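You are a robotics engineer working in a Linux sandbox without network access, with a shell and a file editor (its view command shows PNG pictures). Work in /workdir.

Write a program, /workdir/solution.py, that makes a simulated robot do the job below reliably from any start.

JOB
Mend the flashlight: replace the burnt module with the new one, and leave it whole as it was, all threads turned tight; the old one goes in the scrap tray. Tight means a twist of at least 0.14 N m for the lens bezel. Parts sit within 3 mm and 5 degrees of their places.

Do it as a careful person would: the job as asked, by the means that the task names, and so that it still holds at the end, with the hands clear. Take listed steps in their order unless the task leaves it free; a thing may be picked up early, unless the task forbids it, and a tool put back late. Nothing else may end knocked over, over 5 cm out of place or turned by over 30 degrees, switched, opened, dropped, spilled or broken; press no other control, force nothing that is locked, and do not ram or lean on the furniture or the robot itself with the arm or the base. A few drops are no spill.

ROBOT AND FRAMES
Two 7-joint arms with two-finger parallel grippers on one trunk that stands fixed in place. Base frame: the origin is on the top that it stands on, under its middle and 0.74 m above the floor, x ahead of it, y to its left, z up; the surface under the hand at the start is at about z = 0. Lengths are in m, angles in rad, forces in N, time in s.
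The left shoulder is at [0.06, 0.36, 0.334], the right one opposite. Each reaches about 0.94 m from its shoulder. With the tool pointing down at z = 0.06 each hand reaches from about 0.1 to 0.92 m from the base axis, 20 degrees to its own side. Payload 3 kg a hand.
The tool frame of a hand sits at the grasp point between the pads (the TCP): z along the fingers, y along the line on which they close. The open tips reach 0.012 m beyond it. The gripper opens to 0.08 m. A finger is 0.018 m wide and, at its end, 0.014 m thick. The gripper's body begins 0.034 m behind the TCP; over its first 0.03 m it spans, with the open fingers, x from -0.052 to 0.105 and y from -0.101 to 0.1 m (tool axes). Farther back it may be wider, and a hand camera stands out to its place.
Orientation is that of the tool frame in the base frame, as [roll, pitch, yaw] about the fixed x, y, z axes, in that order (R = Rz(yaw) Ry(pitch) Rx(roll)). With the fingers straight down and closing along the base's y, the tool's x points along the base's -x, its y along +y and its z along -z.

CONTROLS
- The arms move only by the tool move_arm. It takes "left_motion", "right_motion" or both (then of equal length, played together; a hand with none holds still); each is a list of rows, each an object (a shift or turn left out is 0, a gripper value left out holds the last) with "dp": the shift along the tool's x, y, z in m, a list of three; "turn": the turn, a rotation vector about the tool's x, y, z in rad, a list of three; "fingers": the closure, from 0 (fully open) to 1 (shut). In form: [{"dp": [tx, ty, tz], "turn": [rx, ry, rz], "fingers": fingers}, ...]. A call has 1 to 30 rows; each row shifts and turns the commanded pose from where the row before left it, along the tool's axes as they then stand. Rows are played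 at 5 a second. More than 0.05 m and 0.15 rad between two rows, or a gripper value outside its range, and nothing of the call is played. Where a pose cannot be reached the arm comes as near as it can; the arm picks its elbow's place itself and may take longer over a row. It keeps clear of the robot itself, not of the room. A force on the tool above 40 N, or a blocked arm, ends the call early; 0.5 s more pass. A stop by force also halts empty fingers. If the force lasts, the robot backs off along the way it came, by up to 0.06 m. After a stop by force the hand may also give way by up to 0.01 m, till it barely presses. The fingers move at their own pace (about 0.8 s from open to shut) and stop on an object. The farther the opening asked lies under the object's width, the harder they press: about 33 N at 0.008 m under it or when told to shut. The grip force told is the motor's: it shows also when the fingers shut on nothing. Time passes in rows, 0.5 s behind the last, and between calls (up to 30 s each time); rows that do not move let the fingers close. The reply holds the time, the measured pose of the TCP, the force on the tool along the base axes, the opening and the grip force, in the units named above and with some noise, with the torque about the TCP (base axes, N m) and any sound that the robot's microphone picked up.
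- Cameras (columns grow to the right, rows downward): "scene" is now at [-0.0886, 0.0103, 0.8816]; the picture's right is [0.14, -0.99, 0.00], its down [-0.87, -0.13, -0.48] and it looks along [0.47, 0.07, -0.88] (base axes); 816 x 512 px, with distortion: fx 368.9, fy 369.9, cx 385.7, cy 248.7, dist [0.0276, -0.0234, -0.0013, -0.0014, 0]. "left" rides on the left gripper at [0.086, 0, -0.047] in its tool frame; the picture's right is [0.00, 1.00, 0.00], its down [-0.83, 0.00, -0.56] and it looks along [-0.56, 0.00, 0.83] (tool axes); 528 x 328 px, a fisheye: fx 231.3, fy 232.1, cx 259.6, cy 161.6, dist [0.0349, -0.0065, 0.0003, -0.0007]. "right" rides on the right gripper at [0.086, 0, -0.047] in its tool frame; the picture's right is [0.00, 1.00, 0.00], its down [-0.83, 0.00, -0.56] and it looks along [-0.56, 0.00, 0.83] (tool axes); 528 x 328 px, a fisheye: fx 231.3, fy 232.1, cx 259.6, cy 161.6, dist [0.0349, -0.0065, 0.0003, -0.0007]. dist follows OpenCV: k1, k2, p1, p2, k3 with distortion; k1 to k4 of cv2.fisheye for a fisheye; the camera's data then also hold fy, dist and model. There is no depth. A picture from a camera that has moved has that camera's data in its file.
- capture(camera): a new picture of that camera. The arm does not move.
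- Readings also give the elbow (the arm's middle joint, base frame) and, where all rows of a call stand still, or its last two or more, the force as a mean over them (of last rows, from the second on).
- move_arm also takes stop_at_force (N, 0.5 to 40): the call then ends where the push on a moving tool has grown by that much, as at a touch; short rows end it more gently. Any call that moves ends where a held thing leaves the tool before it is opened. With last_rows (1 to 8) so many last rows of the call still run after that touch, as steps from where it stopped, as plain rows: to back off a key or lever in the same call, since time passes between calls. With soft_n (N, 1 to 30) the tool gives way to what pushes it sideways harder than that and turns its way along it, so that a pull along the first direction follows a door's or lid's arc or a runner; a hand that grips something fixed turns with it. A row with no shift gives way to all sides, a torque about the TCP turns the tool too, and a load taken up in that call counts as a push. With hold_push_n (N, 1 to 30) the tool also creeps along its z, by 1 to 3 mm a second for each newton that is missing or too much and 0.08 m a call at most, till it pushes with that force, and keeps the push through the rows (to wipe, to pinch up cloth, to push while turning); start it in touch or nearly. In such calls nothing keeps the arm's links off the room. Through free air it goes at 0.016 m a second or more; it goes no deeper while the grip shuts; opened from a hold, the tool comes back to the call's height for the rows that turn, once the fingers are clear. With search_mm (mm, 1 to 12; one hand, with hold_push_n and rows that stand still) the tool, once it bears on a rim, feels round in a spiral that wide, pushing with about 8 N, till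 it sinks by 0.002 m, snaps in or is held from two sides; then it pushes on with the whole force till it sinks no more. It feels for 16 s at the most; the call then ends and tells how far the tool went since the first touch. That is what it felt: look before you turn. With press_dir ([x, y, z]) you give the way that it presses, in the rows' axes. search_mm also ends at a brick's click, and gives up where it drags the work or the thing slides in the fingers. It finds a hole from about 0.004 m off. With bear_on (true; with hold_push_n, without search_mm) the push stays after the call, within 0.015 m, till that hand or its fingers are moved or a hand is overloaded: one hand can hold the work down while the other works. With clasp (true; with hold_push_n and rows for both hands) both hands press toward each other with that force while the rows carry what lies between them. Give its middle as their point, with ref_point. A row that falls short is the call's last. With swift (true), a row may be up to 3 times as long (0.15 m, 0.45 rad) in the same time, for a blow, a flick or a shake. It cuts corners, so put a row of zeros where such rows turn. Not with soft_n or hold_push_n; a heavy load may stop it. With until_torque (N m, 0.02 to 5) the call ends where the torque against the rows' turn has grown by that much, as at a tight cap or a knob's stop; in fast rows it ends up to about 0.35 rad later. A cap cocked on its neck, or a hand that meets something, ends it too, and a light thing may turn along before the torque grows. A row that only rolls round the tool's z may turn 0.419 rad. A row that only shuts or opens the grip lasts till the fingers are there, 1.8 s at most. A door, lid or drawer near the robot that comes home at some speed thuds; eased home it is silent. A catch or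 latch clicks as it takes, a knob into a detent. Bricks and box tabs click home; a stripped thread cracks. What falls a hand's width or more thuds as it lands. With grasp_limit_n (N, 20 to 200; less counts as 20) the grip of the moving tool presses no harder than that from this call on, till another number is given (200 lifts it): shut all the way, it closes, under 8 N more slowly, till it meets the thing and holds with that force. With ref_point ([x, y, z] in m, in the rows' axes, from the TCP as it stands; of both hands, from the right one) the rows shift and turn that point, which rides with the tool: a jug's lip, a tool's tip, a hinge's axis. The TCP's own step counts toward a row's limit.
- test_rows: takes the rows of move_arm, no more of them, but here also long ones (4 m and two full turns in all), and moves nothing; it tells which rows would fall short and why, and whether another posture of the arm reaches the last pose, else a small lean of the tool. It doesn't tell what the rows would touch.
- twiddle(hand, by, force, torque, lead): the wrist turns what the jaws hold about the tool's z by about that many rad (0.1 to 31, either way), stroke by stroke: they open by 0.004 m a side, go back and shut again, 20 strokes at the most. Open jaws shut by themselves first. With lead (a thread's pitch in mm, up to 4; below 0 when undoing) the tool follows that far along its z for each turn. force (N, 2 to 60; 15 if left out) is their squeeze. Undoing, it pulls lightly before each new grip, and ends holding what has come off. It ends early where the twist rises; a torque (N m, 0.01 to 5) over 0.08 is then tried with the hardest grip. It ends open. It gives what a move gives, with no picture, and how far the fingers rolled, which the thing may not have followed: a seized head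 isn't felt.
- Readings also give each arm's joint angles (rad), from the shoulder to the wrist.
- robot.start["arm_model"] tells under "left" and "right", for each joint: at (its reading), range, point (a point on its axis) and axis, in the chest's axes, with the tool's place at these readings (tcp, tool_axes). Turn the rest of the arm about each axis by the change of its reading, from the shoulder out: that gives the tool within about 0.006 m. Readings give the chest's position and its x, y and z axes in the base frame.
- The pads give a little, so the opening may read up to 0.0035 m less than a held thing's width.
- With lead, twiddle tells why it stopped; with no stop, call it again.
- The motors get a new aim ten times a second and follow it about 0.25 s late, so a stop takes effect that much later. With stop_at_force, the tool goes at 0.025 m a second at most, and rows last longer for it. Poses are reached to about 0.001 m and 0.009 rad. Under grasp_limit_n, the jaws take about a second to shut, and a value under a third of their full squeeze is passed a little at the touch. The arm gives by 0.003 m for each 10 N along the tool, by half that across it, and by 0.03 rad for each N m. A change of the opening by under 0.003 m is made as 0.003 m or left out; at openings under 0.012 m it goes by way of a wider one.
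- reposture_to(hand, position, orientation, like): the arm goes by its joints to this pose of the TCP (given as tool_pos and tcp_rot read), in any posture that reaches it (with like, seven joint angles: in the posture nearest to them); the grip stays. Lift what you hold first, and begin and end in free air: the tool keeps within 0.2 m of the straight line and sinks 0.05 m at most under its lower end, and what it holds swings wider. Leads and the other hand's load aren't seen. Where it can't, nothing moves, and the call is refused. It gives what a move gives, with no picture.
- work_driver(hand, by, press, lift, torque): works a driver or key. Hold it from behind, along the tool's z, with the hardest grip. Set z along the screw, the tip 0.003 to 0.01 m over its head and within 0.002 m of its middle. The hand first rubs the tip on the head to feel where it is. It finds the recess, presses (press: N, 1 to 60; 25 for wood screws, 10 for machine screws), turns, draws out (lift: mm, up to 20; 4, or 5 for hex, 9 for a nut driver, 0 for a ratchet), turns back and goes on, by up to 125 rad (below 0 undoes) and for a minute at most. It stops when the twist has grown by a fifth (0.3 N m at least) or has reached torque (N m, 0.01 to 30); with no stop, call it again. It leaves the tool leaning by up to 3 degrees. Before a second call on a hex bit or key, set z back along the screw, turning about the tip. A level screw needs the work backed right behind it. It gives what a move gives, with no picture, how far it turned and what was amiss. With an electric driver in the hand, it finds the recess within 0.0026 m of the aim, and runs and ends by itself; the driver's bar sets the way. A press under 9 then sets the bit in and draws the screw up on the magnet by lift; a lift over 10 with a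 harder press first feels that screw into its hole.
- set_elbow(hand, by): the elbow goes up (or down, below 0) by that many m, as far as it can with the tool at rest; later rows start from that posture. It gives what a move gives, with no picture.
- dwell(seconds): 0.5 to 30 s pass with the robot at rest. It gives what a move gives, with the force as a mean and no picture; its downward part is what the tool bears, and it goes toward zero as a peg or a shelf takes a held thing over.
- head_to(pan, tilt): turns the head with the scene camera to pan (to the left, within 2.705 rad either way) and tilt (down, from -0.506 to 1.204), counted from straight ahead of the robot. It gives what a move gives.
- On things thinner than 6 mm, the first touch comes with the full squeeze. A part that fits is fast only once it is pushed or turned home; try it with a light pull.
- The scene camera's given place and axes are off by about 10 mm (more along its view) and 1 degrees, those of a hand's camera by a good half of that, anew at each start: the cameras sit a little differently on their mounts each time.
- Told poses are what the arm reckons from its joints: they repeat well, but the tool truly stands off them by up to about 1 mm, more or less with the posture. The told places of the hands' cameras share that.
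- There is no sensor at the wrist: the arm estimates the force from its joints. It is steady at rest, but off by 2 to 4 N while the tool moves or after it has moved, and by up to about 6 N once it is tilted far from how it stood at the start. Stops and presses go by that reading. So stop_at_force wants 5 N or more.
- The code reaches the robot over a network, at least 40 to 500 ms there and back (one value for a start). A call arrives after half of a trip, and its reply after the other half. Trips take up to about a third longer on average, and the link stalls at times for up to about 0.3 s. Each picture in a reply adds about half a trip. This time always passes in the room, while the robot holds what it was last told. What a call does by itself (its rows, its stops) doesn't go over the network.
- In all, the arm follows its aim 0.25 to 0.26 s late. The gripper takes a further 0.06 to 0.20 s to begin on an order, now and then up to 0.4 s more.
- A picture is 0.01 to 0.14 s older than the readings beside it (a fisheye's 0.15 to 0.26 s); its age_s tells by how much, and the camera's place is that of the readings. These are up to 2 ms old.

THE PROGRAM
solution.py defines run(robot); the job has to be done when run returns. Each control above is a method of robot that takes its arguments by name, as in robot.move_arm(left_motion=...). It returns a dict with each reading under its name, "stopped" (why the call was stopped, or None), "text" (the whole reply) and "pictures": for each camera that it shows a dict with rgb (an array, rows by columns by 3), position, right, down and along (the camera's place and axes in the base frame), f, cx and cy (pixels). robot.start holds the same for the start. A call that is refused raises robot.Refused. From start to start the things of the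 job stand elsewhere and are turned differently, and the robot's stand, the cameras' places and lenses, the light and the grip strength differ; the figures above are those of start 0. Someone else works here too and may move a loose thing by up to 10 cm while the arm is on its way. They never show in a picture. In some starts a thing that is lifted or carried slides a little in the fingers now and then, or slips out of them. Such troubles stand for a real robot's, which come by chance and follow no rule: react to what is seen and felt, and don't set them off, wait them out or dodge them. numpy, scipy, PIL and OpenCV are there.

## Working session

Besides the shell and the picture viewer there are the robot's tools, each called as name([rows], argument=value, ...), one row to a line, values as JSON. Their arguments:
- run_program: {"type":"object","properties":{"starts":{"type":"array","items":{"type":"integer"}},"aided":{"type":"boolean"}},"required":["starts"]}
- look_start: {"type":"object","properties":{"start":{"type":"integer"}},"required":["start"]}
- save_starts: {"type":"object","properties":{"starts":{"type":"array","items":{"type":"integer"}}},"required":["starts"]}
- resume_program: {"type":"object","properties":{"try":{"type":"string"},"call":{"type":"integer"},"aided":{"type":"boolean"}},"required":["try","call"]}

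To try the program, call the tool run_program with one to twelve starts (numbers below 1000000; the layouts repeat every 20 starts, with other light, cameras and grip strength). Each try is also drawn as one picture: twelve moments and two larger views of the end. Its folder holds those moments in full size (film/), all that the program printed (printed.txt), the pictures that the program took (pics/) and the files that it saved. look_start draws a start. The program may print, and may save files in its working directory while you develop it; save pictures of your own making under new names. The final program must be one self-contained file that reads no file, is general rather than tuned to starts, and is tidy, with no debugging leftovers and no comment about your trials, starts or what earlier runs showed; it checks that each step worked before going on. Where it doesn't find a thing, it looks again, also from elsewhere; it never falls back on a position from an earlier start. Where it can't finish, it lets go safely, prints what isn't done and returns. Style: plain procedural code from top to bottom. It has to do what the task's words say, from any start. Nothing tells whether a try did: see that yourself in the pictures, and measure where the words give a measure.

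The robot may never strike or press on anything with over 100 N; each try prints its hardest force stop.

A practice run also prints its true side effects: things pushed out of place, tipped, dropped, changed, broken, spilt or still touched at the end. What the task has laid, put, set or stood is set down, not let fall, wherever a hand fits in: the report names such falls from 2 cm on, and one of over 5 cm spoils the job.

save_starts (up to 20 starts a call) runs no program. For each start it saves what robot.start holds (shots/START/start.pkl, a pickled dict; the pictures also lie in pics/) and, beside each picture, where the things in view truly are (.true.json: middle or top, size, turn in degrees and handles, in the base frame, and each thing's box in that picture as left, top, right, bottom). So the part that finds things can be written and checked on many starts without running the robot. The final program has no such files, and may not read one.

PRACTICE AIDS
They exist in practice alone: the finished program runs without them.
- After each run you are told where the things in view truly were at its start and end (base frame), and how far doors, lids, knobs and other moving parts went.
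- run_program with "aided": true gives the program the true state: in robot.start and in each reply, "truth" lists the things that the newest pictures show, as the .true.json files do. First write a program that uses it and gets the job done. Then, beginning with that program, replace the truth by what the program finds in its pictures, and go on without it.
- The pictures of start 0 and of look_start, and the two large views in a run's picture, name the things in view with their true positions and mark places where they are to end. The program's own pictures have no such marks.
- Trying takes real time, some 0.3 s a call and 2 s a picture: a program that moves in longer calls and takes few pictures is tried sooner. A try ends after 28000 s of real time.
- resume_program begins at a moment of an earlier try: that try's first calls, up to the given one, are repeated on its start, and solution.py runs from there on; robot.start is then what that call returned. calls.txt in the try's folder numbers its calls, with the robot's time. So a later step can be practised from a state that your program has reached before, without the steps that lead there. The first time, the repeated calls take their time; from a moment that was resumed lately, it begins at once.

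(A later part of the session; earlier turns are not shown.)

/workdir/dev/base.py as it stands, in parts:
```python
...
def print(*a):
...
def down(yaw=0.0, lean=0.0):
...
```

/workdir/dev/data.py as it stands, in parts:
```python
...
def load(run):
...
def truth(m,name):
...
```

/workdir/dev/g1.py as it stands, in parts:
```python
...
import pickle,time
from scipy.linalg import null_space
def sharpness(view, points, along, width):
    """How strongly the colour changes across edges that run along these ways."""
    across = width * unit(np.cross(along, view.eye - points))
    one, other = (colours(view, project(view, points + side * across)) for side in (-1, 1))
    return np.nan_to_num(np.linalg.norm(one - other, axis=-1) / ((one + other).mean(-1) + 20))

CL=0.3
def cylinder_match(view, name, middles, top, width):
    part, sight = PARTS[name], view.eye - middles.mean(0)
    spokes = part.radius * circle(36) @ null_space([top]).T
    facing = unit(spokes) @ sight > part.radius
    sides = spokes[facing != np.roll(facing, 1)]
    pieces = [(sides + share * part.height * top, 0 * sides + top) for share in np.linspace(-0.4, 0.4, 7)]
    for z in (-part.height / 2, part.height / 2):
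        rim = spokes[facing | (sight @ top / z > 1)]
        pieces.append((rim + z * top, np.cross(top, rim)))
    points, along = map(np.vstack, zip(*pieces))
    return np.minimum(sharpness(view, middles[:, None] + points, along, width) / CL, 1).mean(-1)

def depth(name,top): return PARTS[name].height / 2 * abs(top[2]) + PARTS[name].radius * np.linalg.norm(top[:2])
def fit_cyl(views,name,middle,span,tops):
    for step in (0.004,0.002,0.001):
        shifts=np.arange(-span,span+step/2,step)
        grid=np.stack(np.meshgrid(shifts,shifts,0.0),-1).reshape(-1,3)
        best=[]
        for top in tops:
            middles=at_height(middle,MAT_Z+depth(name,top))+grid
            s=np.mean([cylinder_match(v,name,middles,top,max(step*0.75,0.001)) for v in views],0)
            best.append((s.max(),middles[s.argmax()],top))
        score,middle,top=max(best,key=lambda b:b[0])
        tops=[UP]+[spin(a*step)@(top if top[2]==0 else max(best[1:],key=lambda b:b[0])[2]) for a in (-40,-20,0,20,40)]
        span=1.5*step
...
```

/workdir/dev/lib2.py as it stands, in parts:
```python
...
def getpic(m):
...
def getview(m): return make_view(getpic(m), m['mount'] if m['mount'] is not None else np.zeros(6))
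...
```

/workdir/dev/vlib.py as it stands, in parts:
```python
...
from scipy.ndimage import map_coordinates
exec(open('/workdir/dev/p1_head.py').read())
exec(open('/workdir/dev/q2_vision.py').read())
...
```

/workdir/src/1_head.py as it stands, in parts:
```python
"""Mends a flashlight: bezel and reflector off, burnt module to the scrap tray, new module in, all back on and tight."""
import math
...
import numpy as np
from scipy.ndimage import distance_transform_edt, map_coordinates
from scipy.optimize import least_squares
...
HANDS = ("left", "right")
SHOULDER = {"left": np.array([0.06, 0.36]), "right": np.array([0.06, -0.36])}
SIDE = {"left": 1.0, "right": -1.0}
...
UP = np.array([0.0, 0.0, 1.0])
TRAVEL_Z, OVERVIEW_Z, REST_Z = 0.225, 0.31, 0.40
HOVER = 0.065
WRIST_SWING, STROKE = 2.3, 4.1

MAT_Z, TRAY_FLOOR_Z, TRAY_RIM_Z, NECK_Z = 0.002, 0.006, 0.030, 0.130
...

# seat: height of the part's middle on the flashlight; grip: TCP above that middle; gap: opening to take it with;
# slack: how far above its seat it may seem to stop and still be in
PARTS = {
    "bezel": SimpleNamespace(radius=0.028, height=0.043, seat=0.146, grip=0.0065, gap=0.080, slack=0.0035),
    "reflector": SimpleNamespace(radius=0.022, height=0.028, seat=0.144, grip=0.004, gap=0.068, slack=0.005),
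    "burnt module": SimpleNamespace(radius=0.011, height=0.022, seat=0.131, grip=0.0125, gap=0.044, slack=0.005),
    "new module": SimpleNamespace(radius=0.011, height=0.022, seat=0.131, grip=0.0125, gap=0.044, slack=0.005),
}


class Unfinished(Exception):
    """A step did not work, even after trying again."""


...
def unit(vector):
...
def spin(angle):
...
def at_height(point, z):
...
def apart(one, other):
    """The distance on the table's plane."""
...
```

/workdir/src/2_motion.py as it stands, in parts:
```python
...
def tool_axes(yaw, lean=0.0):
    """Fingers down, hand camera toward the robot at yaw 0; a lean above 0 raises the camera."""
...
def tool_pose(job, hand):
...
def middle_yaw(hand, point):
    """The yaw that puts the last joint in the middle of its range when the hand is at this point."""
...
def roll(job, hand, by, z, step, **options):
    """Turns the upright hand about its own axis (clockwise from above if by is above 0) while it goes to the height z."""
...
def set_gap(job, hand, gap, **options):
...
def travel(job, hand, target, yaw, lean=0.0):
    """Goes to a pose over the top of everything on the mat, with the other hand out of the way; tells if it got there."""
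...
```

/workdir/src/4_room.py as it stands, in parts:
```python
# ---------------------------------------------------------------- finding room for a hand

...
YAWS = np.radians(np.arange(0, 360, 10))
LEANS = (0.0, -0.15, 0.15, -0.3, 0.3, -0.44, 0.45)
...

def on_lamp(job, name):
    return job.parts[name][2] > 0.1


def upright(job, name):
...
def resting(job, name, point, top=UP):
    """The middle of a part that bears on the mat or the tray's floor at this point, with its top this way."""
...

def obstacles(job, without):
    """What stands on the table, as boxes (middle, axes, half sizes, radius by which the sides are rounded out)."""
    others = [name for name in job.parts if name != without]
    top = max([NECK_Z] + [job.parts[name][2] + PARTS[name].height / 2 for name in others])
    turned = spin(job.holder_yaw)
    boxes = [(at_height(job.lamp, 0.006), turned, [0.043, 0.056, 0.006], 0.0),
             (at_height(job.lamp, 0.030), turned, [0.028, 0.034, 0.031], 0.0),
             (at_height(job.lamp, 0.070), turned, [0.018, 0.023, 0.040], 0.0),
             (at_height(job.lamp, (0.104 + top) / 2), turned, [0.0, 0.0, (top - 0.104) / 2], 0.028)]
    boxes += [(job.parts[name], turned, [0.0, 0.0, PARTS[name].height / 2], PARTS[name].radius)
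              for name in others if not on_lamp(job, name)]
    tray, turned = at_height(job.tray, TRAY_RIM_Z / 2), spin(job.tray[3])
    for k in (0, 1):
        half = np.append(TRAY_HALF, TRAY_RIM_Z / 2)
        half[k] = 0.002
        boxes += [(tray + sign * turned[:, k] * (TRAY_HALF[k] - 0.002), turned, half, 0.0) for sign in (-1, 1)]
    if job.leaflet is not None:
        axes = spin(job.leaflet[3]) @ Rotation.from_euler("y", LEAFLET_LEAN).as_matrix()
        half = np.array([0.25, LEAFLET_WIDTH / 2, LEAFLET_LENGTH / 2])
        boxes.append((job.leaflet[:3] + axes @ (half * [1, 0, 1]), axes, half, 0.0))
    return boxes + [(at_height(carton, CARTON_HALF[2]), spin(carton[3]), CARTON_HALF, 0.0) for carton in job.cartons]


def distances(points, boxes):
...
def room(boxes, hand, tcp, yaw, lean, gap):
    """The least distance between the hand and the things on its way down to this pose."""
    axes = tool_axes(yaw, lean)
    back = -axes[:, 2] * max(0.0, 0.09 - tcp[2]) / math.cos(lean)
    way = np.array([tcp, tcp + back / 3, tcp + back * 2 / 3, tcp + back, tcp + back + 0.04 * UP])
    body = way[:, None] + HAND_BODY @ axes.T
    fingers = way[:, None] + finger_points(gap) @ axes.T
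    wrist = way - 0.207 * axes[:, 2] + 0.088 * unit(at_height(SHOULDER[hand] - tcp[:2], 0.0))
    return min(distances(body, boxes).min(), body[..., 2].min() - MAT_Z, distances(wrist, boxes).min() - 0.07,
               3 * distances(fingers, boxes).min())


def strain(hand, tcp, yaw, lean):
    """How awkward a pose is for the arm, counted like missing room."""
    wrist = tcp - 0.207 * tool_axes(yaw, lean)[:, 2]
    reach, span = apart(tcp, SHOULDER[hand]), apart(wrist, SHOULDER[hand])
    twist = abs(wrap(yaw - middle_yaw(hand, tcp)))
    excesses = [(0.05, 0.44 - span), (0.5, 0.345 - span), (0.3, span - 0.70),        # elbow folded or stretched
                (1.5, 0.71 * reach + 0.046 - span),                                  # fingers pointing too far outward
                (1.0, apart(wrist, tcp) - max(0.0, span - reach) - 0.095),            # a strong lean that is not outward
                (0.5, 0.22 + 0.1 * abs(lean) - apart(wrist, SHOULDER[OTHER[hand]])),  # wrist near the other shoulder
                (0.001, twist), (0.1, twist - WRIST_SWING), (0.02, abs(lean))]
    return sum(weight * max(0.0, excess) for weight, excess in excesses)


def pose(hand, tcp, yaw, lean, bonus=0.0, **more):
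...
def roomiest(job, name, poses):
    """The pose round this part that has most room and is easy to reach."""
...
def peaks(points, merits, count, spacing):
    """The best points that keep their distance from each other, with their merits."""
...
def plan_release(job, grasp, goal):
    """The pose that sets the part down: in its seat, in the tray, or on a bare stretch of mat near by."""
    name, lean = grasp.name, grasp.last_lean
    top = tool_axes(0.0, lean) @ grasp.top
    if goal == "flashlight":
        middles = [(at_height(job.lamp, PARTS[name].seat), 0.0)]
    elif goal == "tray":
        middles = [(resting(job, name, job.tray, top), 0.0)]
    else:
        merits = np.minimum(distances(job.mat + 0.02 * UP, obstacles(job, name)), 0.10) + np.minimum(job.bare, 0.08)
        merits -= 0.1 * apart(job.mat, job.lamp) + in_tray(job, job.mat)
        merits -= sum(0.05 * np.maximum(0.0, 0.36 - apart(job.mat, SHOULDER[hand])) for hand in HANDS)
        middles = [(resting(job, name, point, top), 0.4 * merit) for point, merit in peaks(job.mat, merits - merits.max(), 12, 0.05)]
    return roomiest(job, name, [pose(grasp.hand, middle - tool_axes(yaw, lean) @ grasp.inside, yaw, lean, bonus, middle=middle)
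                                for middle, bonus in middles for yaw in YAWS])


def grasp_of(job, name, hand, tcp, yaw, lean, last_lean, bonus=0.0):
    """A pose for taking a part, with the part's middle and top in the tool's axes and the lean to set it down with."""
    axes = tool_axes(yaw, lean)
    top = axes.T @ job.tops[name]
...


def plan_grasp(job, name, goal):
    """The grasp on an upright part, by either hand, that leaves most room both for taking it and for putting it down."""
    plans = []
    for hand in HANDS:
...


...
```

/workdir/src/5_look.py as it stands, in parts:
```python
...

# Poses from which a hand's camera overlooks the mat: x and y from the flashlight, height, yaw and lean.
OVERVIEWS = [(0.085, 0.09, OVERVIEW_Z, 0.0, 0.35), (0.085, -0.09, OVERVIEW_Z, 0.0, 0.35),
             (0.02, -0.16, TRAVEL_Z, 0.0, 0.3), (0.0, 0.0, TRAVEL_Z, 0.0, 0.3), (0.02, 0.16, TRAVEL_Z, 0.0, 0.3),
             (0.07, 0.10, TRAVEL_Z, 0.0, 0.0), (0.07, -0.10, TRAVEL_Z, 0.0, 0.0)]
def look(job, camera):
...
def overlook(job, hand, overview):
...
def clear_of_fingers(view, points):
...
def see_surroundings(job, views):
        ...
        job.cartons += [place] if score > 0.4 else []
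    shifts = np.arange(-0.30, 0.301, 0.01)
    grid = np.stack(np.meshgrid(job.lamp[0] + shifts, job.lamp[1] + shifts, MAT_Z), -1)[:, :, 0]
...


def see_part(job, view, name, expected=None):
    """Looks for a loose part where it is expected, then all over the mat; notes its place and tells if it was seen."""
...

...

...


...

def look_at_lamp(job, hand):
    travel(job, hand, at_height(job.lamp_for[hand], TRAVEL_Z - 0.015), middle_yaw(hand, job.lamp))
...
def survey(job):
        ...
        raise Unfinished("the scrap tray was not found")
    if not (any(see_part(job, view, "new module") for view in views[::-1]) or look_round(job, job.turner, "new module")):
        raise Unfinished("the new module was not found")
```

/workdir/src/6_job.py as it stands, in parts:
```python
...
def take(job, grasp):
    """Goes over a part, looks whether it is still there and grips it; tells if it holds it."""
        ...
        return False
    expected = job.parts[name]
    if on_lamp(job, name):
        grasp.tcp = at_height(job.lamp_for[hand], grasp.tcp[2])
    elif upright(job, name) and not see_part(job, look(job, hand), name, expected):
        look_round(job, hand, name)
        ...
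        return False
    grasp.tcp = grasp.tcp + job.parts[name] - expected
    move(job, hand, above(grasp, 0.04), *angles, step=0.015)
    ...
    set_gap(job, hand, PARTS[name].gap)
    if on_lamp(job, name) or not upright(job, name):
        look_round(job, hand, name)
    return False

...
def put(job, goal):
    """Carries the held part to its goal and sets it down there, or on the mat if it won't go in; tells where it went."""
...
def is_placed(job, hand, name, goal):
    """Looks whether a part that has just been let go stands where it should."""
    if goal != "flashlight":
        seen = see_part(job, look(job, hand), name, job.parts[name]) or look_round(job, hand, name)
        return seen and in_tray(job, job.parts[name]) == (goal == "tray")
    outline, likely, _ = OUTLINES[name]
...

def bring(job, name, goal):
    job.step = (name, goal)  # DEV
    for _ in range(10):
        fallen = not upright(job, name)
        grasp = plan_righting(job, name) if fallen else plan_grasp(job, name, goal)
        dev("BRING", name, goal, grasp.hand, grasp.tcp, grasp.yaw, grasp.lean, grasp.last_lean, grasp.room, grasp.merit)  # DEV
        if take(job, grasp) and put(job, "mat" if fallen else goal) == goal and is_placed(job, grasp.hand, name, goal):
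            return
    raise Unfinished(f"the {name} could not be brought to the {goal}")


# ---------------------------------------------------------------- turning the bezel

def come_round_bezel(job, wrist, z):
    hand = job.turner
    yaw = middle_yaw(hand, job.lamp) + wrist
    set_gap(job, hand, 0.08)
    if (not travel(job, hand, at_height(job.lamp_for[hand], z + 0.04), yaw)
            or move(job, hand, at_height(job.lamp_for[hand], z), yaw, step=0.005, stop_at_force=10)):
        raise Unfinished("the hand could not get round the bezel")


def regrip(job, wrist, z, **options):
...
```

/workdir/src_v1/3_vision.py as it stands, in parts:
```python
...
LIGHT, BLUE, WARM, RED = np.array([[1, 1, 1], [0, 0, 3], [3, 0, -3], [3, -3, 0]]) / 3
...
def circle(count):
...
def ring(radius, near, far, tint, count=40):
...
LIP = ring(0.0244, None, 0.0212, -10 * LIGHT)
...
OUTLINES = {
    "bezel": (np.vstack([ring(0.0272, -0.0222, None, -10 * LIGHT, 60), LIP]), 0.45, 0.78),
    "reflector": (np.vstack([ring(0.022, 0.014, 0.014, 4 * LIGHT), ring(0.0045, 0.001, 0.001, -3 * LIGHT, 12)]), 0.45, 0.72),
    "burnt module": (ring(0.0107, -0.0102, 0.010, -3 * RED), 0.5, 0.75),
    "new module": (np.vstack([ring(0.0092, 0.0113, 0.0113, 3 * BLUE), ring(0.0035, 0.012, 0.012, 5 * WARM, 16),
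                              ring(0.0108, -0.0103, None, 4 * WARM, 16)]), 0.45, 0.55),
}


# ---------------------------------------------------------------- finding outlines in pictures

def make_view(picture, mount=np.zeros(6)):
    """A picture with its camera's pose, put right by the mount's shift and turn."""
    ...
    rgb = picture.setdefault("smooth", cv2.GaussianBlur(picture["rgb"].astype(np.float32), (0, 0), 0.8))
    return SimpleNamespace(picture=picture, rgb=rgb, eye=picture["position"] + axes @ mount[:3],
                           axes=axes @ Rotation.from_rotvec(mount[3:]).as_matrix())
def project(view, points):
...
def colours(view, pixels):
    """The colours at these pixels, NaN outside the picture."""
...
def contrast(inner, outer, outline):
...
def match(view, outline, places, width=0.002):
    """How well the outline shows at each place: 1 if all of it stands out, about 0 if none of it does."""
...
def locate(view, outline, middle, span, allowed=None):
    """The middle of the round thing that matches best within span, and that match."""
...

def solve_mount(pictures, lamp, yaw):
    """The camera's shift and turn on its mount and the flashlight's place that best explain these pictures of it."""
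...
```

```bash
cd /workdir/src && python3 - <<'E'
def sub(f,a,b):
    s=open(f).read(); assert s.count(a)==1,(f,a,s.count(a)); open(f,'w').write(s.replace(a,b))
def between(f,a,b,new):
    s=open(f).read(); i=s.index(a); j=s.index(b,i) if b else len(s); open(f,'w').write(s[:i]+new+s[j:])

sub('1_head.py','from scipy.ndimage import distance_transform_edt, map_coordinates','from scipy.linalg import null_space\nfrom scipy.ndimage import distance_transform_edt, gaussian_filter, map_coordinates')
sub('3_vision.py','''    "burnt module": (ring(0.0107, -0.0102, 0.010, -3 * RED), 0.5, 0.75),
''','')
sub('3_vision.py','''0.45, 0.55),
}
''','''0.45, 0.55),
}

# A ring tells each part's ends apart: its radius, its height over the middle, the end it shows at, and its least contrast.
MARKS = {"bezel": (0.0244, 0.019, -1, 0.16), "reflector": (0.0115, -0.014, -1, 0.12),
         "burnt module": (0.0035, 0.012, 1, 0.12), "new module": (0.0035, 0.012, 1, 0.12)}
''')
sub('3_vision.py','''def solve_mount(''','''def sharpness(view, points, along, width):
    """How strongly the colour changes across edges that run along these ways."""
    across = width * unit(np.cross(along, view.eye - points))
    one, other = (colours(view, project(view, points + side * across)) for side in (-1, 1))
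    return np.nan_to_num(np.linalg.norm(one - other, axis=-1) / ((one + other).mean(-1) + 20))


def match_cylinder(view, name, middles, top, width):
    """How well a part's rims and sides show round each of these middles with its top this way, from 0 to 1."""
    part, sight = PARTS[name], view.eye - middles.mean(0)
    spokes = part.radius * circle(36) @ null_space([top]).T
    facing = unit(spokes) @ sight > part.radius
    sides = spokes[facing != np.roll(facing, 1)]
    pieces = [(sides + share * part.height * top, np.broadcast_to(top, sides.shape)) for share in np.linspace(-0.4, 0.4, 7)]
    for z in (-part.height / 2, part.height / 2):
        rim = spokes[facing | (sight @ top / z > 1)]
        pieces.append((rim + z * top, np.cross(top, rim)))
    points, along = map(np.vstack, zip(*pieces))
    return np.minimum(sharpness(view, middles[:, None] + points, along, width) / 0.3, 1).mean(-1)


def match_mark(view, name, middle, top):
    """Above 0 if the part's mark shows where this top would put it, below 0 if not, and 0 if it would be turned away."""
    radius, z, end, least = MARKS[name]
    sight, spokes = unit(view.eye - middle), circle(36) @ null_space([top]).T
    far = spokes[spokes @ sight <= 0]
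    shown = np.median(sharpness(view, middle + radius * far + z * top, np.cross(top, far), 0.001))
    return shown - least if end * sight @ top > 0.4 else 0.0


def solve_mount(''')

between('4_room.py','def obstacles(','    others =','''def obstacles(job, without):
    """What stands on the table, as boxes (middle, axes, half sizes, radius by which the sides are rounded out)."""
''')
sub('4_room.py','''    tray, turned = at_height(job.tray''','''    for hand in HANDS:  # the arms' bases, and other work that may lie beside the mat
        boxes += [(at_height(SHOULDER[hand], 0.2), np.eye(3), [0.0, 0.0, 0.25], 0.13),
                  (at_height(job.lamp + [0.0, 0.62 * SIDE[hand]], 0.0), np.eye(3), [0.4, 0.3, 0.035], 0.0)]
    tray, turned = at_height(job.tray''')
between('4_room.py','    wrist = way - 0.207','def strain(','''    wrist = way[:, None] + wrist_points(hand, tcp, axes)
    return min(distances(body, boxes).min(), body[..., 2].min() - MAT_Z, distances(wrist, boxes).min() - 0.065,
               3 * distances(fingers, boxes).min())


''')
sub('4_room.py','def on_lamp(','''def wrist_points(hand, tcp, axes):
    """Points along the wrist's hinge, from the TCP, for a flat and for a steep forearm."""
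    back = -axes[:, 2]
    hinges = unit(np.cross([at_height(SHOULDER[hand] - (tcp + WRIST * back)[:2], z) for z in (0.3, 0.85)], back))
    return np.vstack([WRIST * back + 0.088 * np.cross(back, hinges) + side * hinges for side in (-0.07, 0.0, 0.07)])


def on_lamp(''')
sub('4_room.py','wrist = tcp - 0.207 * tool_axes','wrist = tcp - WRIST * tool_axes')
sub('1_head.py','HOVER = 0.065\n','HOVER, WRIST = 0.065, 0.207\n')
sub('4_room.py','sum(0.05 * np.maximum(0.0, 0.36 - apart(job.mat, SHOULDER[hand])) for hand in HANDS)','sum(2 * np.maximum(0.0, 0.36 - apart(job.mat, SHOULDER[hand])) ** 2 for hand in HANDS)')
between('4_room.py','''    return roomiest(job, name, [pose(grasp.hand, middle''','def grasp_of(','''    poses = []
    for yaw in YAWS:
        axes = tool_axes(yaw, lean)
        for middle, bonus in middles:
            if goal == "mat" and abs(top[2]) < 0.6:  # a lying part needs room beyond its top for being stood up
                bonus += min(0.04, distances(middle + np.outer([0.06, 0.12], spin(yaw) @ top * [1, 1, 0]), boxes).min()) - 0.04
            poses.append(pose(grasp.hand, middle - axes @ grasp.inside, yaw, lean, bonus, middle=middle))
    return roomiest(job, name, poses)


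''')
sub('4_room.py','''    top = tool_axes(0.0, lean) @ grasp.top
''','''    top, boxes = tool_axes(0.0, lean) @ grasp.top, obstacles(job, name)
''')
sub('4_room.py','distances(job.mat + 0.02 * UP, obstacles(job, name))','distances(job.mat + 0.02 * UP, boxes)')
between('4_room.py','def plan_grasp(',None,'''def upright_grasps(job, name, hand):
    for lean in [0.0] if on_lamp(job, name) else LEANS:
        tcp = job.parts[name] + UP * (PARTS[name].grip + 0.012 * (math.cos(lean) - 1) + 0.009 * abs(math.sin(lean)))
        for yaw in YAWS:
            yield grasp_of(job, name, hand, tcp, yaw, lean, lean)


def fallen_grasps(job, name, hand, righting):
    """Grasps that carry a fallen part as it lies and, for righting it, those that tip it a quarter turn on the way."""
    top = job.tops[name]
    yaws, most = (YAWS, 0.8) if top[2] < -0.5 else (math.atan2(top[1], top[0]) + math.pi / 2 * np.arange(4), 0.66)
    for yaw in yaws:
        for lean, last_lean in [*zip(LEANS, LEANS), (-0.44, most), (most, -0.44)]:
            axes = tool_axes(yaw, lean)
            tips = righting and (tool_axes(yaw, last_lean) @ axes.T @ top)[2] > top[2] + 0.5
            if tips or lean == last_lean:
                yield grasp_of(job, name, hand, job.parts[name] - 0.008 * axes[:, 2], yaw, lean, last_lean, 0.05 * tips)


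def plan_grasp(job, name, goal):
    """The grasp, by either hand, that leaves most room both for taking the part and for putting it down."""
    plans = []
    for hand in HANDS:
        grasps = upright_grasps(job, name, hand) if upright(job, name) else fallen_grasps(job, name, hand, goal == "mat")
        grasp = roomiest(job, name, grasps)
        merits = grasp.merit, plan_release(job, grasp, goal).merit
        at_work = abs(tool_pose(job, hand)[0][1]) < 0.45
        plans.append((min(merits) + 0.2 * sum(merits) + 0.003 * at_work + 0.02 * (grasp.lean != grasp.last_lean), grasp))
    return max(plans, key=lambda plan: plan[0])[1]


''')

between('5_look.py','def see_part(','def look_at_lamp(','''def could_be_at(job, name, points):
    return distances(points, obstacles(job, name)) > PARTS[name].radius - 0.008


def see_upright(job, view, name, expected=None):
    """Looks for an upright part where it is expected, then all over the mat; notes its place and tells if it was seen."""
    outline, likely, sure = OUTLINES[name]
    middle, score = locate(view, outline, expected, 0.008) if expected is not None else (None, 0.0)
    dev("SEE", name, "expected", expected, "near", middle, score)  # DEV
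    if score < sure:
        other, better = locate(view, outline, at_height(job.lamp, MAT_Z + PARTS[name].height / 2), 0.30,
                               lambda places: could_be_at(job, name, places[:, :3]) & clear_of_fingers(view, places[:, :3]))
        dev("SEE", name, "wide", other, better)  # DEV
        if better >= sure:
            middle, score = other, better
    if score >= likely:
        job.parts[name], job.tops[name] = resting(job, name, middle), UP
    return score >= likely


def see_any_way(job, views, name, middle, span, known_top):
    """Looks for a part near this middle, however it lies; notes its place and its top, and tells if it was seen."""
    headings = np.arange(0, math.pi, math.pi / 12)
    for step in (0.004, 0.002, 0.001):
        shifts, fits = np.arange(-span, span + step / 2, step), []
        for top in [UP] + [spin(heading)[:, 0] for heading in headings]:
            middles = resting(job, name, middle, top) + np.stack(np.meshgrid(shifts, shifts, 0.0), -1).reshape(-1, 3)
            scores = np.mean([match_cylinder(view, name, middles, top, max(0.001, 0.75 * step)) for view in views], axis=0)
            scores *= could_be_at(job, name, middles)
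            fits.append((scores.max(), middles[scores.argmax()], top))
        score, middle, top = max(fits, key=lambda found: found[0])
        headings = headings[np.argmax([found[0] for found in fits[1:]])] + 20 * step * np.arange(-2, 3)
        span = 1.5 * step
    right_way = top @ known_top + sum(match_mark(view, name, middle, top) - match_mark(view, name, middle, -top) for view in views)
    dev("ANYWAY", name, len(views), middle, top, right_way, score)  # DEV
    seen = score > (0.36 if name == "bezel" else 0.54)
    if seen:
        job.parts[name], job.tops[name] = resting(job, name, middle, top), top if right_way >= 0 else -top
    return seen


def see_again(job, hand, name):
    """Checks from where the hand is that a loose part is about where it was."""
    if upright(job, name) and name in OUTLINES:
        return see_upright(job, look(job, hand), name, job.parts[name])
    return see_any_way(job, [look(job, hand)], name, job.parts[name], 0.016, job.tops[name])


def inspect(job, name, point):
    """Looks at a place on the mat closely, from three sides, for a part that may have fallen; tells if it is there."""
    hand = min(HANDS, key=lambda hand: abs(apart(point, SHOULDER[hand]) - 0.52))
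    set_gap(job, hand, PARTS[name].gap)
    views = []
    for wrist in (-1.9, 0.0, 1.9):
        best = roomiest(job, name, [pose(hand, at_height(point, z), middle_yaw(hand, point) + wrist + turn, 0.0, -0.2 * z)
                                    for z in (0.10, 0.14, 0.18, TRAVEL_Z) for turn in (-0.4, 0.0, 0.4)])
        travel(job, hand, best.tcp, best.yaw)
        views.append(look(job, hand))
    return see_any_way(job, views, name, point, 0.028, job.tops[name] * [1, 1, 0])


def changed_places(job, hand, name):
    """The places that have changed most since the first look, in patches of this part's size."""
    change = np.inf
    for overview, first in zip(OVERVIEWS, job.first_views[hand]):
        now, before = (colours(view, project(view, job.mat + 0.008 * UP)) + 10 for view in (overlook(job, hand, overview), first))
        ratio = np.log(now / before)
        change = np.minimum(change, np.nan_to_num(np.linalg.norm(ratio - np.nanmedian(ratio), axis=-1)))
    change, size = np.minimum(change, 0.6).reshape(MAT_CELLS, MAT_CELLS), 60 * PARTS[name].radius
    patches = (gaussian_filter(change, size) - gaussian_filter(change, 3 * size)).ravel()
    found = list(peaks(job.mat, patches * could_be_at(job, name, job.mat + 0.015 * UP), 5, 0.04))
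    dev("CHANGED", name, [(np.round(p[:2], 3).tolist(), round(float(m), 3)) for p, m in found])  # DEV
    return [place for place, strength in found if strength > 0.03]


def look_round(job, hand, name):
    """Looks for a part that is not where it should be: at what has changed, then from above and from the sides."""
    dev("LOOK ROUND", name)  # DEV
    return (any(inspect(job, name, place) for place in changed_places(job, hand, name))
            or name in OUTLINES and any(see_upright(job, overlook(job, hand, overview), name) for overview in OVERVIEWS))


''')
sub('5_look.py','any(see_part(job, view, "new module")','any(see_upright(job, view, "new module")')
sub('5_look.py','shifts = np.arange(-0.30, 0.301, 0.01)','shifts = 0.01 * (np.arange(MAT_CELLS) - MAT_CELLS // 2)')
sub('5_look.py','# Poses from which','MAT_CELLS = 61\n\n# Poses from which')

between('6_job.py','    expected = job.parts[name]\n','    grasp.tcp = grasp.tcp + job','''    expected, top = job.parts[name], job.tops[name]
    if on_lamp(job, name):
        grasp.tcp = at_height(job.lamp_for[hand], grasp.tcp[2])
    elif not see_again(job, hand, name):
        look_round(job, hand, name)
        return False
    elif apart(job.parts[name], expected) > 0.004 or job.tops[name] @ top < 0.98:
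        dev("MOVED", name, expected, job.parts[name])  # DEV
        return False
''')
sub('6_job.py','''    if on_lamp(job, name) or not upright(job, name):
        look_round(job, hand, name)
''','''    if on_lamp(job, name):
        look_round(job, hand, name)
''')
sub('6_job.py','''        seen = see_part(job, look(job, hand), name, job.parts[name]) or look_round(job, hand, name)
''','''        seen = see_again(job, hand, name) or look_round(job, hand, name)
''')
between('6_job.py','def bring(','# -------','''def bring(job, name, goal):
    """Takes a part to its goal; one that has fallen over is stood up on the mat first, unless it is scrap."""
    job.step = (name, goal)  # DEV
    for _ in range(16):
        righting = goal != "tray" and not upright(job, name)
        grasp = plan_grasp(job, name, "mat" if righting else goal)
        dev("BRING", name, goal, grasp.hand, grasp.tcp, grasp.yaw, grasp.lean, grasp.last_lean, grasp.room, grasp.merit)  # DEV
        if grasp.room < -0.01:
            raise Unfinished(f"there is no room to take the {name}")
        if not take(job, grasp):
            continue
        reached = put(job, "mat" if righting else goal)
        if reached is None and not on_lamp(job, name):
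            look_round(job, grasp.hand, name) or inspect(job, name, job.parts[name])
        elif righting:
            inspect(job, name, job.parts[name]) or look_round(job, grasp.hand, name)
        elif reached == goal and is_placed(job, grasp.hand, name, goal):
            return
    raise Unfinished(f"the {name} could not be brought to the {goal}")


''')
E
cd ../dev && cat > g2.py <<'E'
from lib2 import *
import pickle
def mkjob(m):
    j=SimpleNamespace(lamp=m['lamp'],parts=dict(m['parts']),tops=dict(m.get('tops') or dict.fromkeys(PARTS,UP)),**m['state']); return j
log=[]
def dev(*a): log.append(a)
import lib2; lib2.dev=dev
if __name__=='__main__':
  G=pickle.load(open('groups.pkl','rb')); rng=np.random.default_rng(0)
  for run,n,t,g in sorted(G,key=lambda g:(g[1],g[2]['tilt'])):
    V=[getview(m) for m in g]; c=np.array(t['centre']); j=mkjob(g[0]); true=g[0]['tops'][n]
    ok=see_any_way(j,V,n,c+rng.uniform(-0.015,0.015,3),0.028,np.zeros(3)); _,_,_,m,top,rw,s=log[-1]
    if top@true<0: top=-top
    one=[]
    for v in V:
        k=mkjob(g[0]); see_any_way(k,[v],n,c+rng.uniform(-0.005,0.005,3),0.016,true); one.append('%.2f/%.0f/%.2f'%(log[-1][-1],1e3*apart(log[-1][3],c),abs(log[-1][4]@top)))
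    print(run[-7:],n[:6],t['tilt'],ok,'%.2f'%s,'err %.0f'%(1e3*apart(m,c)),'right',*[round(match_mark(v,n,m,top),2) for v in V if match_mark(v,n,m,top)],'wrong',*[round(match_mark(v,n,m,-top),2) for v in V if match_mark(v,n,m,-top)],'|',*one)
E
python3 g2.py
```

```text
start22 bezel 0 True 0.45 err 0 right wrong -0.14 -0.1 -0.14 | 0.27/4/0.00 0.53/0/1.00 0.62/1/1.00
start33 bezel 0 True 0.49 err 1 right wrong -0.13 -0.13 -0.14 | 0.60/1/1.00 0.54/1/1.00 0.40/0/1.00
_start4 bezel 0 True 0.54 err 2 right wrong -0.07 -0.14 -0.05 | 0.60/1/1.00 0.57/8/0.00 0.49/5/0.00
start13 bezel 90 True 0.72 err 2 right -0.04 wrong | 0.67/2/1.00 0.89/1/1.00 0.62/1/1.00
_start4 bezel 90 False 0.24 err 3 right wrong | 0.27/3/1.00 0.35/4/0.08 0.26/17/0.55
start33 bezel 90 True 0.60 err 2 right wrong -0.14 | 0.74/1/1.00 0.75/1/1.00 0.31/5/0.04
start33 bezel 90 True 0.68 err 0 right -0.15 wrong -0.15 | 0.72/1/1.00 0.82/1/1.00 0.56/0/1.00
start33 bezel 180 True 0.51 err 0 right 0.04 -0.01 0.33 wrong | 0.56/0/1.00 0.62/0/1.00 0.39/7/0.00
start22 burnt  0 True 0.77 err 2 right 0.01 0.01 -0.07 wrong | 0.84/1/1.00 0.85/1/1.00 0.69/2/1.00
start13 burnt  90 True 0.78 err 1 right 0.05 wrong | 0.62/3/0.95 0.90/1/1.00 0.76/1/1.00
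start13 burnt  90 True 0.73 err 0 right wrong -0.07 | 0.78/1/1.00 0.92/0/1.00 0.54/9/0.00
_start4 burnt  90 True 0.73 err 0 right wrong 0.31 | 0.61/2/0.00 0.76/1/1.00 0.72/0/1.00
start33 burnt  90 True 0.73 err 1 right -0.05 wrong | 0.89/1/1.00 0.76/0/1.00 0.58/1/0.00
start33 burnt  90 True 0.63 err 1 right -0.09 wrong | 0.77/2/1.00 0.72/1/1.00 0.61/1/1.00
start33 burnt  90 True 0.81 err 1 right -0.07 wrong | 0.74/2/1.00 0.82/1/1.00 0.91/1/1.00
start33 burnt  90 True 0.71 err 1 right -0.06 wrong -0.05 | 0.83/1/1.00 0.64/4/0.00 0.69/1/1.00
start33 burnt  90 True 0.78 err 1 right -0.07 wrong -0.09 | 0.87/1/1.00 0.83/1/1.00 0.75/0/1.00
_start4 burnt  90 True 0.64 err 1 right -0.07 wrong | 0.59/1/1.00 0.75/1/1.00 0.66/2/1.00
start13 burnt  180 True 0.87 err 1 right wrong -0.09 -0.09 -0.1 | 0.89/1/1.00 0.92/2/1.00 0.83/1/1.00
_start4 burnt  180 True 0.85 err 1 right wrong -0.1 -0.1 -0.11 | 0.77/0/1.00 0.84/0/1.00 0.89/1/1.00
start22 new mo 0 True 0.96 err 2 right 0.02 0.02 0.08 wrong | 0.99/2/1.00 0.99/2/1.00 0.93/1/1.00
start33 new mo 0 True 0.94 err 1 right 0.0 0.02 0.04 wrong | 0.94/1/1.00 0.97/0/1.00 0.91/1/1.00
start13 new mo 90 True 0.89 err 0 right 0.13 wrong | 0.89/1/1.00 0.73/4/0.00 0.85/0/0.00
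start22 reflec 0 True 0.78 err 2 right wrong -0.11 -0.1 -0.1 | 0.81/2/1.00 0.78/1/1.00 0.75/1/1.00
start33 reflec 0 True 0.78 err 1 right wrong -0.1 -0.1 -0.1 | 0.75/1/1.00 0.78/1/1.00 0.81/1/1.00
_start4 reflec 0 True 0.79 err 1 right wrong -0.1 -0.08 -0.1 | 0.80/0/1.00 0.79/0/1.00 0.78/2/1.00
start13 reflec 90 True 0.71 err 1 right wrong -0.09 | 0.79/1/1.00 0.81/1/1.00 0.68/3/0.16
start13 reflec 90 True 0.72 err 1 right 0.05 wrong | 0.78/1/1.00 0.80/0/1.00 0.69/5/0.10
start33 reflec 90 True 0.71 err 2 right 0.07 wrong | 0.81/2/1.00 0.76/1/1.00 0.57/11/0.00
start33 reflec 90 True 0.74 err 0 right 0.25 wrong -0.08 | 0.73/2/0.22 0.82/0/1.00 0.66/0/1.00
start13 reflec 180 True 0.77 err 1 right 0.1 0.32 0.15 wrong | 0.80/1/1.00 0.76/1/1.00 0.77/0/1.00
```

```bash
cd /workdir/src && python3 - <<'E'
def sub(f,a,b):
    s=open(f).read(); assert s.count(a)==1,(f,a,s.count(a)); open(f,'w').write(s.replace(a,b))
def between(f,a,b,new):
    s=open(f).read(); i=s.index(a); j=s.index(b,i) if b else len(s); open(f,'w').write(s[:i]+new+s[j:])
sub('3_vision.py','far = spokes[spokes @ sight <= 0]','far = spokes[np.argsort(spokes @ sight)[:14]]')
between('5_look.py','def see_any_way(','def inspect(','''def fit_cylinder(job, views, name, middle, span, tops):
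    """The best match for a part within span of this middle and near one of these tops, with its middle and top."""
    for step in (0.004, 0.002, 0.001):
        shifts, fits = np.arange(-span, span + step / 2, step), []
        for top in tops:
            middles = resting(job, name, middle, top) + np.stack(np.meshgrid(shifts, shifts, 0.0), -1).reshape(-1, 3)
            scores = np.mean([match_cylinder(view, name, middles, top, max(0.001, 0.75 * step)) for view in views], axis=0)
            scores *= could_be_at(job, name, middles)
            fits.append((scores.max(), middles[scores.argmax()], top))
        score, middle, top = max(fits, key=lambda found: found[0])
        span, tops = 1.5 * step, [spin(20 * step * k) @ top for k in range(-2, 3)]
    dev("CYLINDER", name, len(views), middle, top, score)  # DEV
    return score, middle, top


def see_again(job, hand, name):
    """Checks from where the hand is that a loose part still lies about as it did."""
    view = look(job, hand)
    if upright(job, name) and name in OUTLINES:
        return see_upright(job, view, name, job.parts[name])
    score, middle, top = fit_cylinder(job, [view], name, job.parts[name], 0.016, [spin(turn) @ job.tops[name] for turn in (-0.2, 0, 0.2)])
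    if score > PARTS[name].sharp:
        job.parts[name], job.tops[name] = middle, top
    return score > PARTS[name].sharp


''')
sub('5_look.py','''    return see_any_way(job, views, name, point, 0.028, job.tops[name] * [1, 1, 0])
''','''    fits = [fit_cylinder(job, views, name, point, 0.028, tops) for tops in ([UP], [np.append(way, 0.0) for way in circle(24)[:12]])]
    score, middle, top = max(fits, key=lambda found: found[0])
    right_way = top[:2] @ job.tops[name][:2] + sum(match_mark(view, name, middle, top) - match_mark(view, name, middle, -top) for view in views)
    dev("INSPECT", name, middle, top, right_way, score)  # DEV
    if score > PARTS[name].sharp:
        job.parts[name], job.tops[name] = middle, top if right_way >= 0 else -top
    return score > PARTS[name].sharp
''')
between('1_head.py','# seat: height','class Unf','''# seat: height of the part's middle on the flashlight; grip: TCP above that middle; gap: opening to take it with;
# slack: how far above its seat it may seem to stop and still be in; sharp: the least match of its edges in a picture
MODULE = SimpleNamespace(radius=0.011, height=0.022, seat=0.131, grip=0.0125, gap=0.044, slack=0.005, sharp=0.54)
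PARTS = {
    "bezel": SimpleNamespace(radius=0.028, height=0.043, seat=0.146, grip=0.0065, gap=0.080, slack=0.0035, sharp=0.36),
    "reflector": SimpleNamespace(radius=0.022, height=0.028, seat=0.144, grip=0.004, gap=0.068, slack=0.005, sharp=0.50),
    "burnt module": MODULE,
    "new module": MODULE,
}


''')
E
cd ../dev && cat > g3.py <<'E'
from g2 import *
G=pickle.load(open('groups.pkl','rb')); rng=np.random.default_rng(0)
for run,n,t,g in sorted(G,key=lambda g:(g[1],g[2]['tilt'])):
    if n=='burnt module' and t['tilt']==0: continue
    V=[getview(m) for m in g]; c=np.array(t['centre']); j=mkjob(g[0]); true=g[0]['tops'][n]
    s,m,top=fit_cylinder(j,V,n,c,0.008,[true]); out=[]
    for r in ({'bezel':[0.0244,0.0236],'reflector':[0.0115,0.012]}.get(n,[0.003,0.0035,0.0085,0.0092])):
        MARKS[n]=(r,*MARKS[n][1:3],1e-9)
        out+=['|',*['%.2f'%match_mark(v,n,m,top) for v in V if match_mark(v,n,m,top)],'/',*['%.2f'%match_mark(v,n,m,-top) for v in V if match_mark(v,n,m,-top)]]
    print(n[:6],t['tilt'],*out)
sc=[]
for run in sorted(glob.glob('/workdir/runs/019*')):
    for m in load(run):
        if m['step']==('burnt module','tray') and m['tag'].startswith('is_placed'):
            j=mkjob(m); s,c,top=fit_cylinder(j,[getview(m)],'burnt module',j.parts['burnt module'],0.016,[UP]); t=truth(m,'burnt module')
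            sc.append('%.2f/%.0f'%(s,1e3*apart(c,t['centre']) if t else -1))
print(sc)
E
python3 g3.py
```

```text
bezel 0 | / 0.02 0.06 0.02 | / 0.02 0.09 0.02
bezel 0 | / 0.02 0.03 0.04 | / 0.03 0.03 0.07
bezel 0 | / 0.12 0.02 0.11 | / 0.16 0.02 0.11
bezel 90 | 0.06 0.04 / | 0.06 0.06 /
bezel 90 | / | /
bezel 90 | / 0.02 | / 0.02
bezel 90 | 0.01 / 0.01 | 0.02 / 0.01
bezel 180 | 0.32 0.23 0.37 / | 0.11 0.08 0.13 /
burnt  90 | 0.23 / | 0.18 / | 0.42 / | 0.36 /
burnt  90 | / 0.07 | / 0.06 | / 0.66 | / 0.63
burnt  90 | / 0.27 | / 0.34 | / 0.47 | / 0.37
burnt  90 | 0.06 / | 0.05 / | 0.19 / | 0.18 /
burnt  90 | 0.06 / | 0.05 / | 0.06 / | 0.07 /
burnt  90 | 0.04 / | 0.05 / | 0.34 / | 0.30 /
burnt  90 | 0.07 / 0.17 | 0.08 / 0.19 | 0.09 / 0.35 | 0.16 / 0.33
burnt  90 | 0.07 / 0.11 | 0.07 / 0.15 | 0.12 / 0.36 | 0.16 / 0.31
burnt  90 | 0.03 / | 0.05 / | 0.56 / | 0.52 /
burnt  180 | / 0.04 0.02 0.02 | / 0.04 0.03 0.02 | / 0.17 0.21 0.25 | / 0.18 0.28 0.28
burnt  180 | / 0.02 0.01 0.01 | / 0.02 0.02 0.01 | / 0.12 0.17 0.15 | / 0.14 0.25 0.21
new mo 0 | 0.17 0.18 0.21 / | 0.17 0.15 0.19 / | 0.54 0.60 0.72 / | 0.64 0.69 0.83 /
new mo 0 | 0.15 0.15 0.17 / | 0.14 0.13 0.15 / | 0.49 0.42 0.66 / | 0.64 0.65 0.77 /
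new mo 90 | 0.16 / | 0.18 / | 0.73 / | 0.64 /
reflec 0 | / 0.01 0.01 0.02 | / 0.01 0.01 0.01
reflec 0 | / 0.03 0.02 0.01 | / 0.03 0.02 0.01
reflec 0 | / 0.03 0.04 0.02 | / 0.03 0.04 0.02
reflec 90 | / 0.02 | / 0.02
reflec 90 | 0.18 / | 0.20 /
reflec 90 | 0.30 / | 0.46 /
reflec 90 | 0.62 / 0.02 | 0.78 / 0.02
reflec 180 | 0.14 0.43 0.33 / | 0.08 0.37 0.23 /Traceback (most recent call last):
  File "/workdir/dev/g3.py", line 15, in <module>
    j=mkjob(m); s,c,top=fit_cylinder(j,[getview(m)],'burnt module',j.parts['burnt module'],0.016,[UP]); t=truth(m,'burnt module')
  File "/workdir/dev/g2.py", line 4, in mkjob
    j=SimpleNamespace(lamp=m['lamp'],parts=dict(m['parts']),tops=dict(m.get('tops') or dict.fromkeys(PARTS,UP)),**m['state']); return j
                                                                                                                  ~^^^^^^^^^
KeyError: 'state'
```

```bash
cd /workdir/src && python3 - <<'E'
def sub(f,a,b):
    s=open(f).read(); assert s.count(a)==1,(f,a,s.count(a)); open(f,'w').write(s.replace(a,b))
sub('3_vision.py','"burnt module": (0.0035, 0.012, 1, 0.12), "new module": (0.0035, 0.012, 1, 0.12)','"burnt module": (0.003, 0.012, 1, 0.09), "new module": (0.003, 0.012, 1, 0.09)')
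sub('3_vision.py','np.cross(top, far), 0.001))','np.cross(top, far), 0.0015))')
E
cd ../dev && cat > g4.py <<'E'
from g2 import *
G=pickle.load(open('groups.pkl','rb')); rng=np.random.default_rng(0)
for run,n,t,g in sorted(G,key=lambda g:(g[1],g[2]['tilt'])):
    if t['tilt']==90: continue
    V=[getview(m) for m in g]; c=np.array(t['centre']); j=mkjob(g[0]); true=g[0]['tops'][n]
    s,m,top=fit_cylinder(j,V,n,c,0.008,[UP])
    print(n[:6],t['tilt'],'%.2f'%sum(match_mark(v,n,m,top)-match_mark(v,n,m,-top) for v in V),end=' | ')
sc=[]
for run in sorted(glob.glob('/workdir/runs/019*')):
    for m in load(run):
        if m['step']==('burnt module','tray') and m['tag'].startswith('is_placed'):
            t=truth(m,'burnt module'); tr=truth(m,'scrap tray')
            m['state']=dict(tray=np.array([*tr['top'][:2],0,math.radians(tr['yaw'])]),leaflet=None,cartons=[],holder_yaw=0.0)
            j=mkjob(m); s,c,top=fit_cylinder(j,[getview(m)],'burnt module',j.parts['burnt module'],0.016,[UP])
            sc.append('%.2f/%.0f'%(s,1e3*apart(c,t['centre']) if t else -1))
print(sc)
# change search
for run in sorted(glob.glob('/workdir/runs/022*')):
    M=load(run)
    for i,m in enumerate(M[:-1]):
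        if m['step'] and m['step'][1]=='data' and m['tag'].startswith('overlook') and M[i+1]['tag'].startswith('overlook') and M[i+1]['step']==m['step'] and m['pic']['position'][1]>M[i+1]['pic']['position'][1]:
            h=m['camera']; n=m['step'][0]; j=mkjob(m)
            j.first_views={h:[make_view(getpic(r),m['mount']) for r in M if r['camera']==h][:2]}
            shifts = 0.01 * (np.arange(MAT_CELLS) - MAT_CELLS // 2)
            j.mat=np.stack(np.meshgrid(j.lamp[0] + shifts, j.lamp[1] + shifts, MAT_Z), -1).reshape(-1,3)
            it=iter([getview(m),getview(M[i+1])]); lib2.overlook=lambda *a: next(it)
            changed_places(j,h,n); t=truth(m,n) or truth(M[i+1],n)
            print(run[-7:],n[:6],t and t['tilt'],*['%.2f(%.0f)'%(s,1e3*apart(p,t['centre']) if t else -1) for p,s in log[-1][2]])
E
python3 g4.py
```

```text
bezel 0 0.35 | bezel 0 0.35 | bezel 0 0.14 | bezel 180 -0.98 | burnt  0 0.24 | burnt  180 -0.18 | burnt  180 -0.20 | new mo 0 0.43 | new mo 0 0.35 | reflec 0 0.31 | reflec 0 0.28 | reflec 0 0.24 | reflec 180 -0.96 | ['0.98/1', '0.97/3', '0.91/1', '0.95/1', '0.97/1', '0.97/1', '0.96/1', '0.97/1', '0.97/0', '0.95/2', '0.95/0', '0.97/1']
start22 bezel 0 0.34(10) 0.17(42) 0.11(30) 0.08(270) 0.07(152)
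start22 reflec 0 0.30(11) 0.14(104) 0.09(353) 0.09(157) 0.07(31)
start22 burnt  0 0.29(7) 0.24(168) 0.19(138) 0.16(127) 0.16(83)
start22 new mo 0 0.33(154) 0.30(2) 0.18(416) 0.15(301) 0.15(318)
start33 bezel 90 0.33(21) 0.17(31) 0.12(30) 0.10(339) 0.07(58)
start33 bezel 180 0.34(7) 0.15(48) 0.14(47) 0.12(36) 0.08(35)
start33 bezel 90 0.34(14) 0.10(346) 0.09(33) 0.08(184) 0.07(54)
start33 bezel 0 0.35(7) 0.14(49) 0.12(45) 0.11(314) 0.11(36)
start33 reflec 90 0.28(24) 0.18(298) 0.12(17) 0.08(35) 0.07(315)
start33 reflec 90 0.32(11) 0.17(260) 0.07(203) 0.07(294) 0.06(270)
start33 reflec 0 0.26(7) 0.17(258) 0.10(250) 0.09(205) 0.07(43)
start33 burnt  90 0.25(8) 0.16(108) 0.14(56) 0.13(252) 0.10(56)
start33 burnt  90 0.29(1) 0.24(358) 0.17(417) 0.16(70) 0.10(178)
start33 burnt  90 0.32(1) 0.20(129) 0.16(68) 0.14(241) 0.13(106)
start33 burnt  90 0.28(1) 0.15(71) 0.15(129) 0.12(240) 0.10(164)
start33 burnt  90 0.28(1) 0.16(82) 0.16(240) 0.15(128) 0.10(162)
start33 new mo 0 0.31(110) 0.27(2) 0.17(142) 0.15(83) 0.14(95)
_start4 bezel 0 0.34(4) 0.15(45) 0.15(38) 0.14(45) 0.08(181)
_start4 reflec 0 0.25(14) 0.14(131) 0.14(27) 0.09(223) 0.08(390)
_start4 burnt  90 0.34(5) 0.26(394) 0.22(390) 0.21(436) 0.18(338)
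_start4 burnt  None 0.33(-1) 0.24(-1) 0.23(-1) 0.21(-1) 0.18(-1)
_start4 new mo None 0.34(-1) 0.31(-1) 0.25(-1) 0.22(-1) 0.21(-1)
```

```bash
cd /workdir/dev && cat > g5.py <<'E'
from g2 import *
R={}
def add(k,v): R.setdefault(k,[]).append(v)
for run in sorted(glob.glob('/workdir/runs/01[89]*')):
    for m in load(run):
        if m['tag'].startswith('look_at_lamp/is_placed'):
            v=getview(m); n=m['step'][0]
            for name in ('new module','reflector','bezel'):
                c=at_height(m['lamp'],PARTS[name].seat)
                if list(PARTS).index(name)>list(PARTS).index(n): continue
                tag=(name,'present' if name==n else 'absent/'+n)
                o=LIP if name=='bezel' else OUTLINES[name][0]
                mid,s=locate(v,o,c,0.008); add(('outline',)+tag,s); add(('outline mm',)+tag,1e3*apart(mid,c))
                sh=np.arange(-0.003,0.0031,0.001); g=c+np.stack(np.meshgrid(sh,sh,0.0),-1).reshape(-1,3)
                add(('near',)+tag,match(v,o,np.column_stack([g,0*g[:,0]])).max())
for k in sorted(R): print(k,np.percentile(R[k],[0,20,50,80,100]).round(2))
E
python3 g5.py
```

```text
('near', 'bezel', 'absent/new module') [-0.02  0.03  0.17  0.32  0.69]
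('near', 'bezel', 'absent/reflector') [-0.23 -0.13 -0.01  0.24  0.32]
('near', 'bezel', 'present') [0.91 0.96 1.   1.   1.  ]
('near', 'new module', 'present') [0.79 0.8  0.82 0.84 0.85]
('near', 'reflector', 'absent/new module') [0.02 0.1  0.17 0.2  0.26]
('near', 'reflector', 'present') [0.72 0.79 0.84 0.95 0.99]
('outline', 'bezel', 'absent/new module') [0.27 0.32 0.48 0.63 0.75]
('outline', 'bezel', 'absent/reflector') [0.1  0.37 0.49 0.62 0.68]
('outline', 'bezel', 'present') [0.79 0.87 0.94 1.   1.  ]
('outline', 'new module', 'present') [0.78 0.8  0.81 0.82 0.85]
('outline', 'reflector', 'absent/new module') [0.08 0.11 0.14 0.17 0.25]
('outline', 'reflector', 'present') [0.69 0.78 0.82 0.95 0.99]
('outline mm', 'bezel', 'absent/new module') [ 6.58  9.44 12.8  18.48 21.5 ]
('outline mm', 'bezel', 'absent/reflector') [ 4.31 10.59 13.98 19.03 28.44]
('outline mm', 'bezel', 'present') [0.24 0.62 2.52 3.86 4.32]
('outline mm', 'new module', 'present') [0.13 0.35 0.65 0.98 2.31]
('outline mm', 'reflector', 'absent/new module') [ 1.24  5.22 10.82 12.91 16.39]
('outline mm', 'reflector', 'present') [0.18 0.29 0.65 1.02 1.7 ]
```

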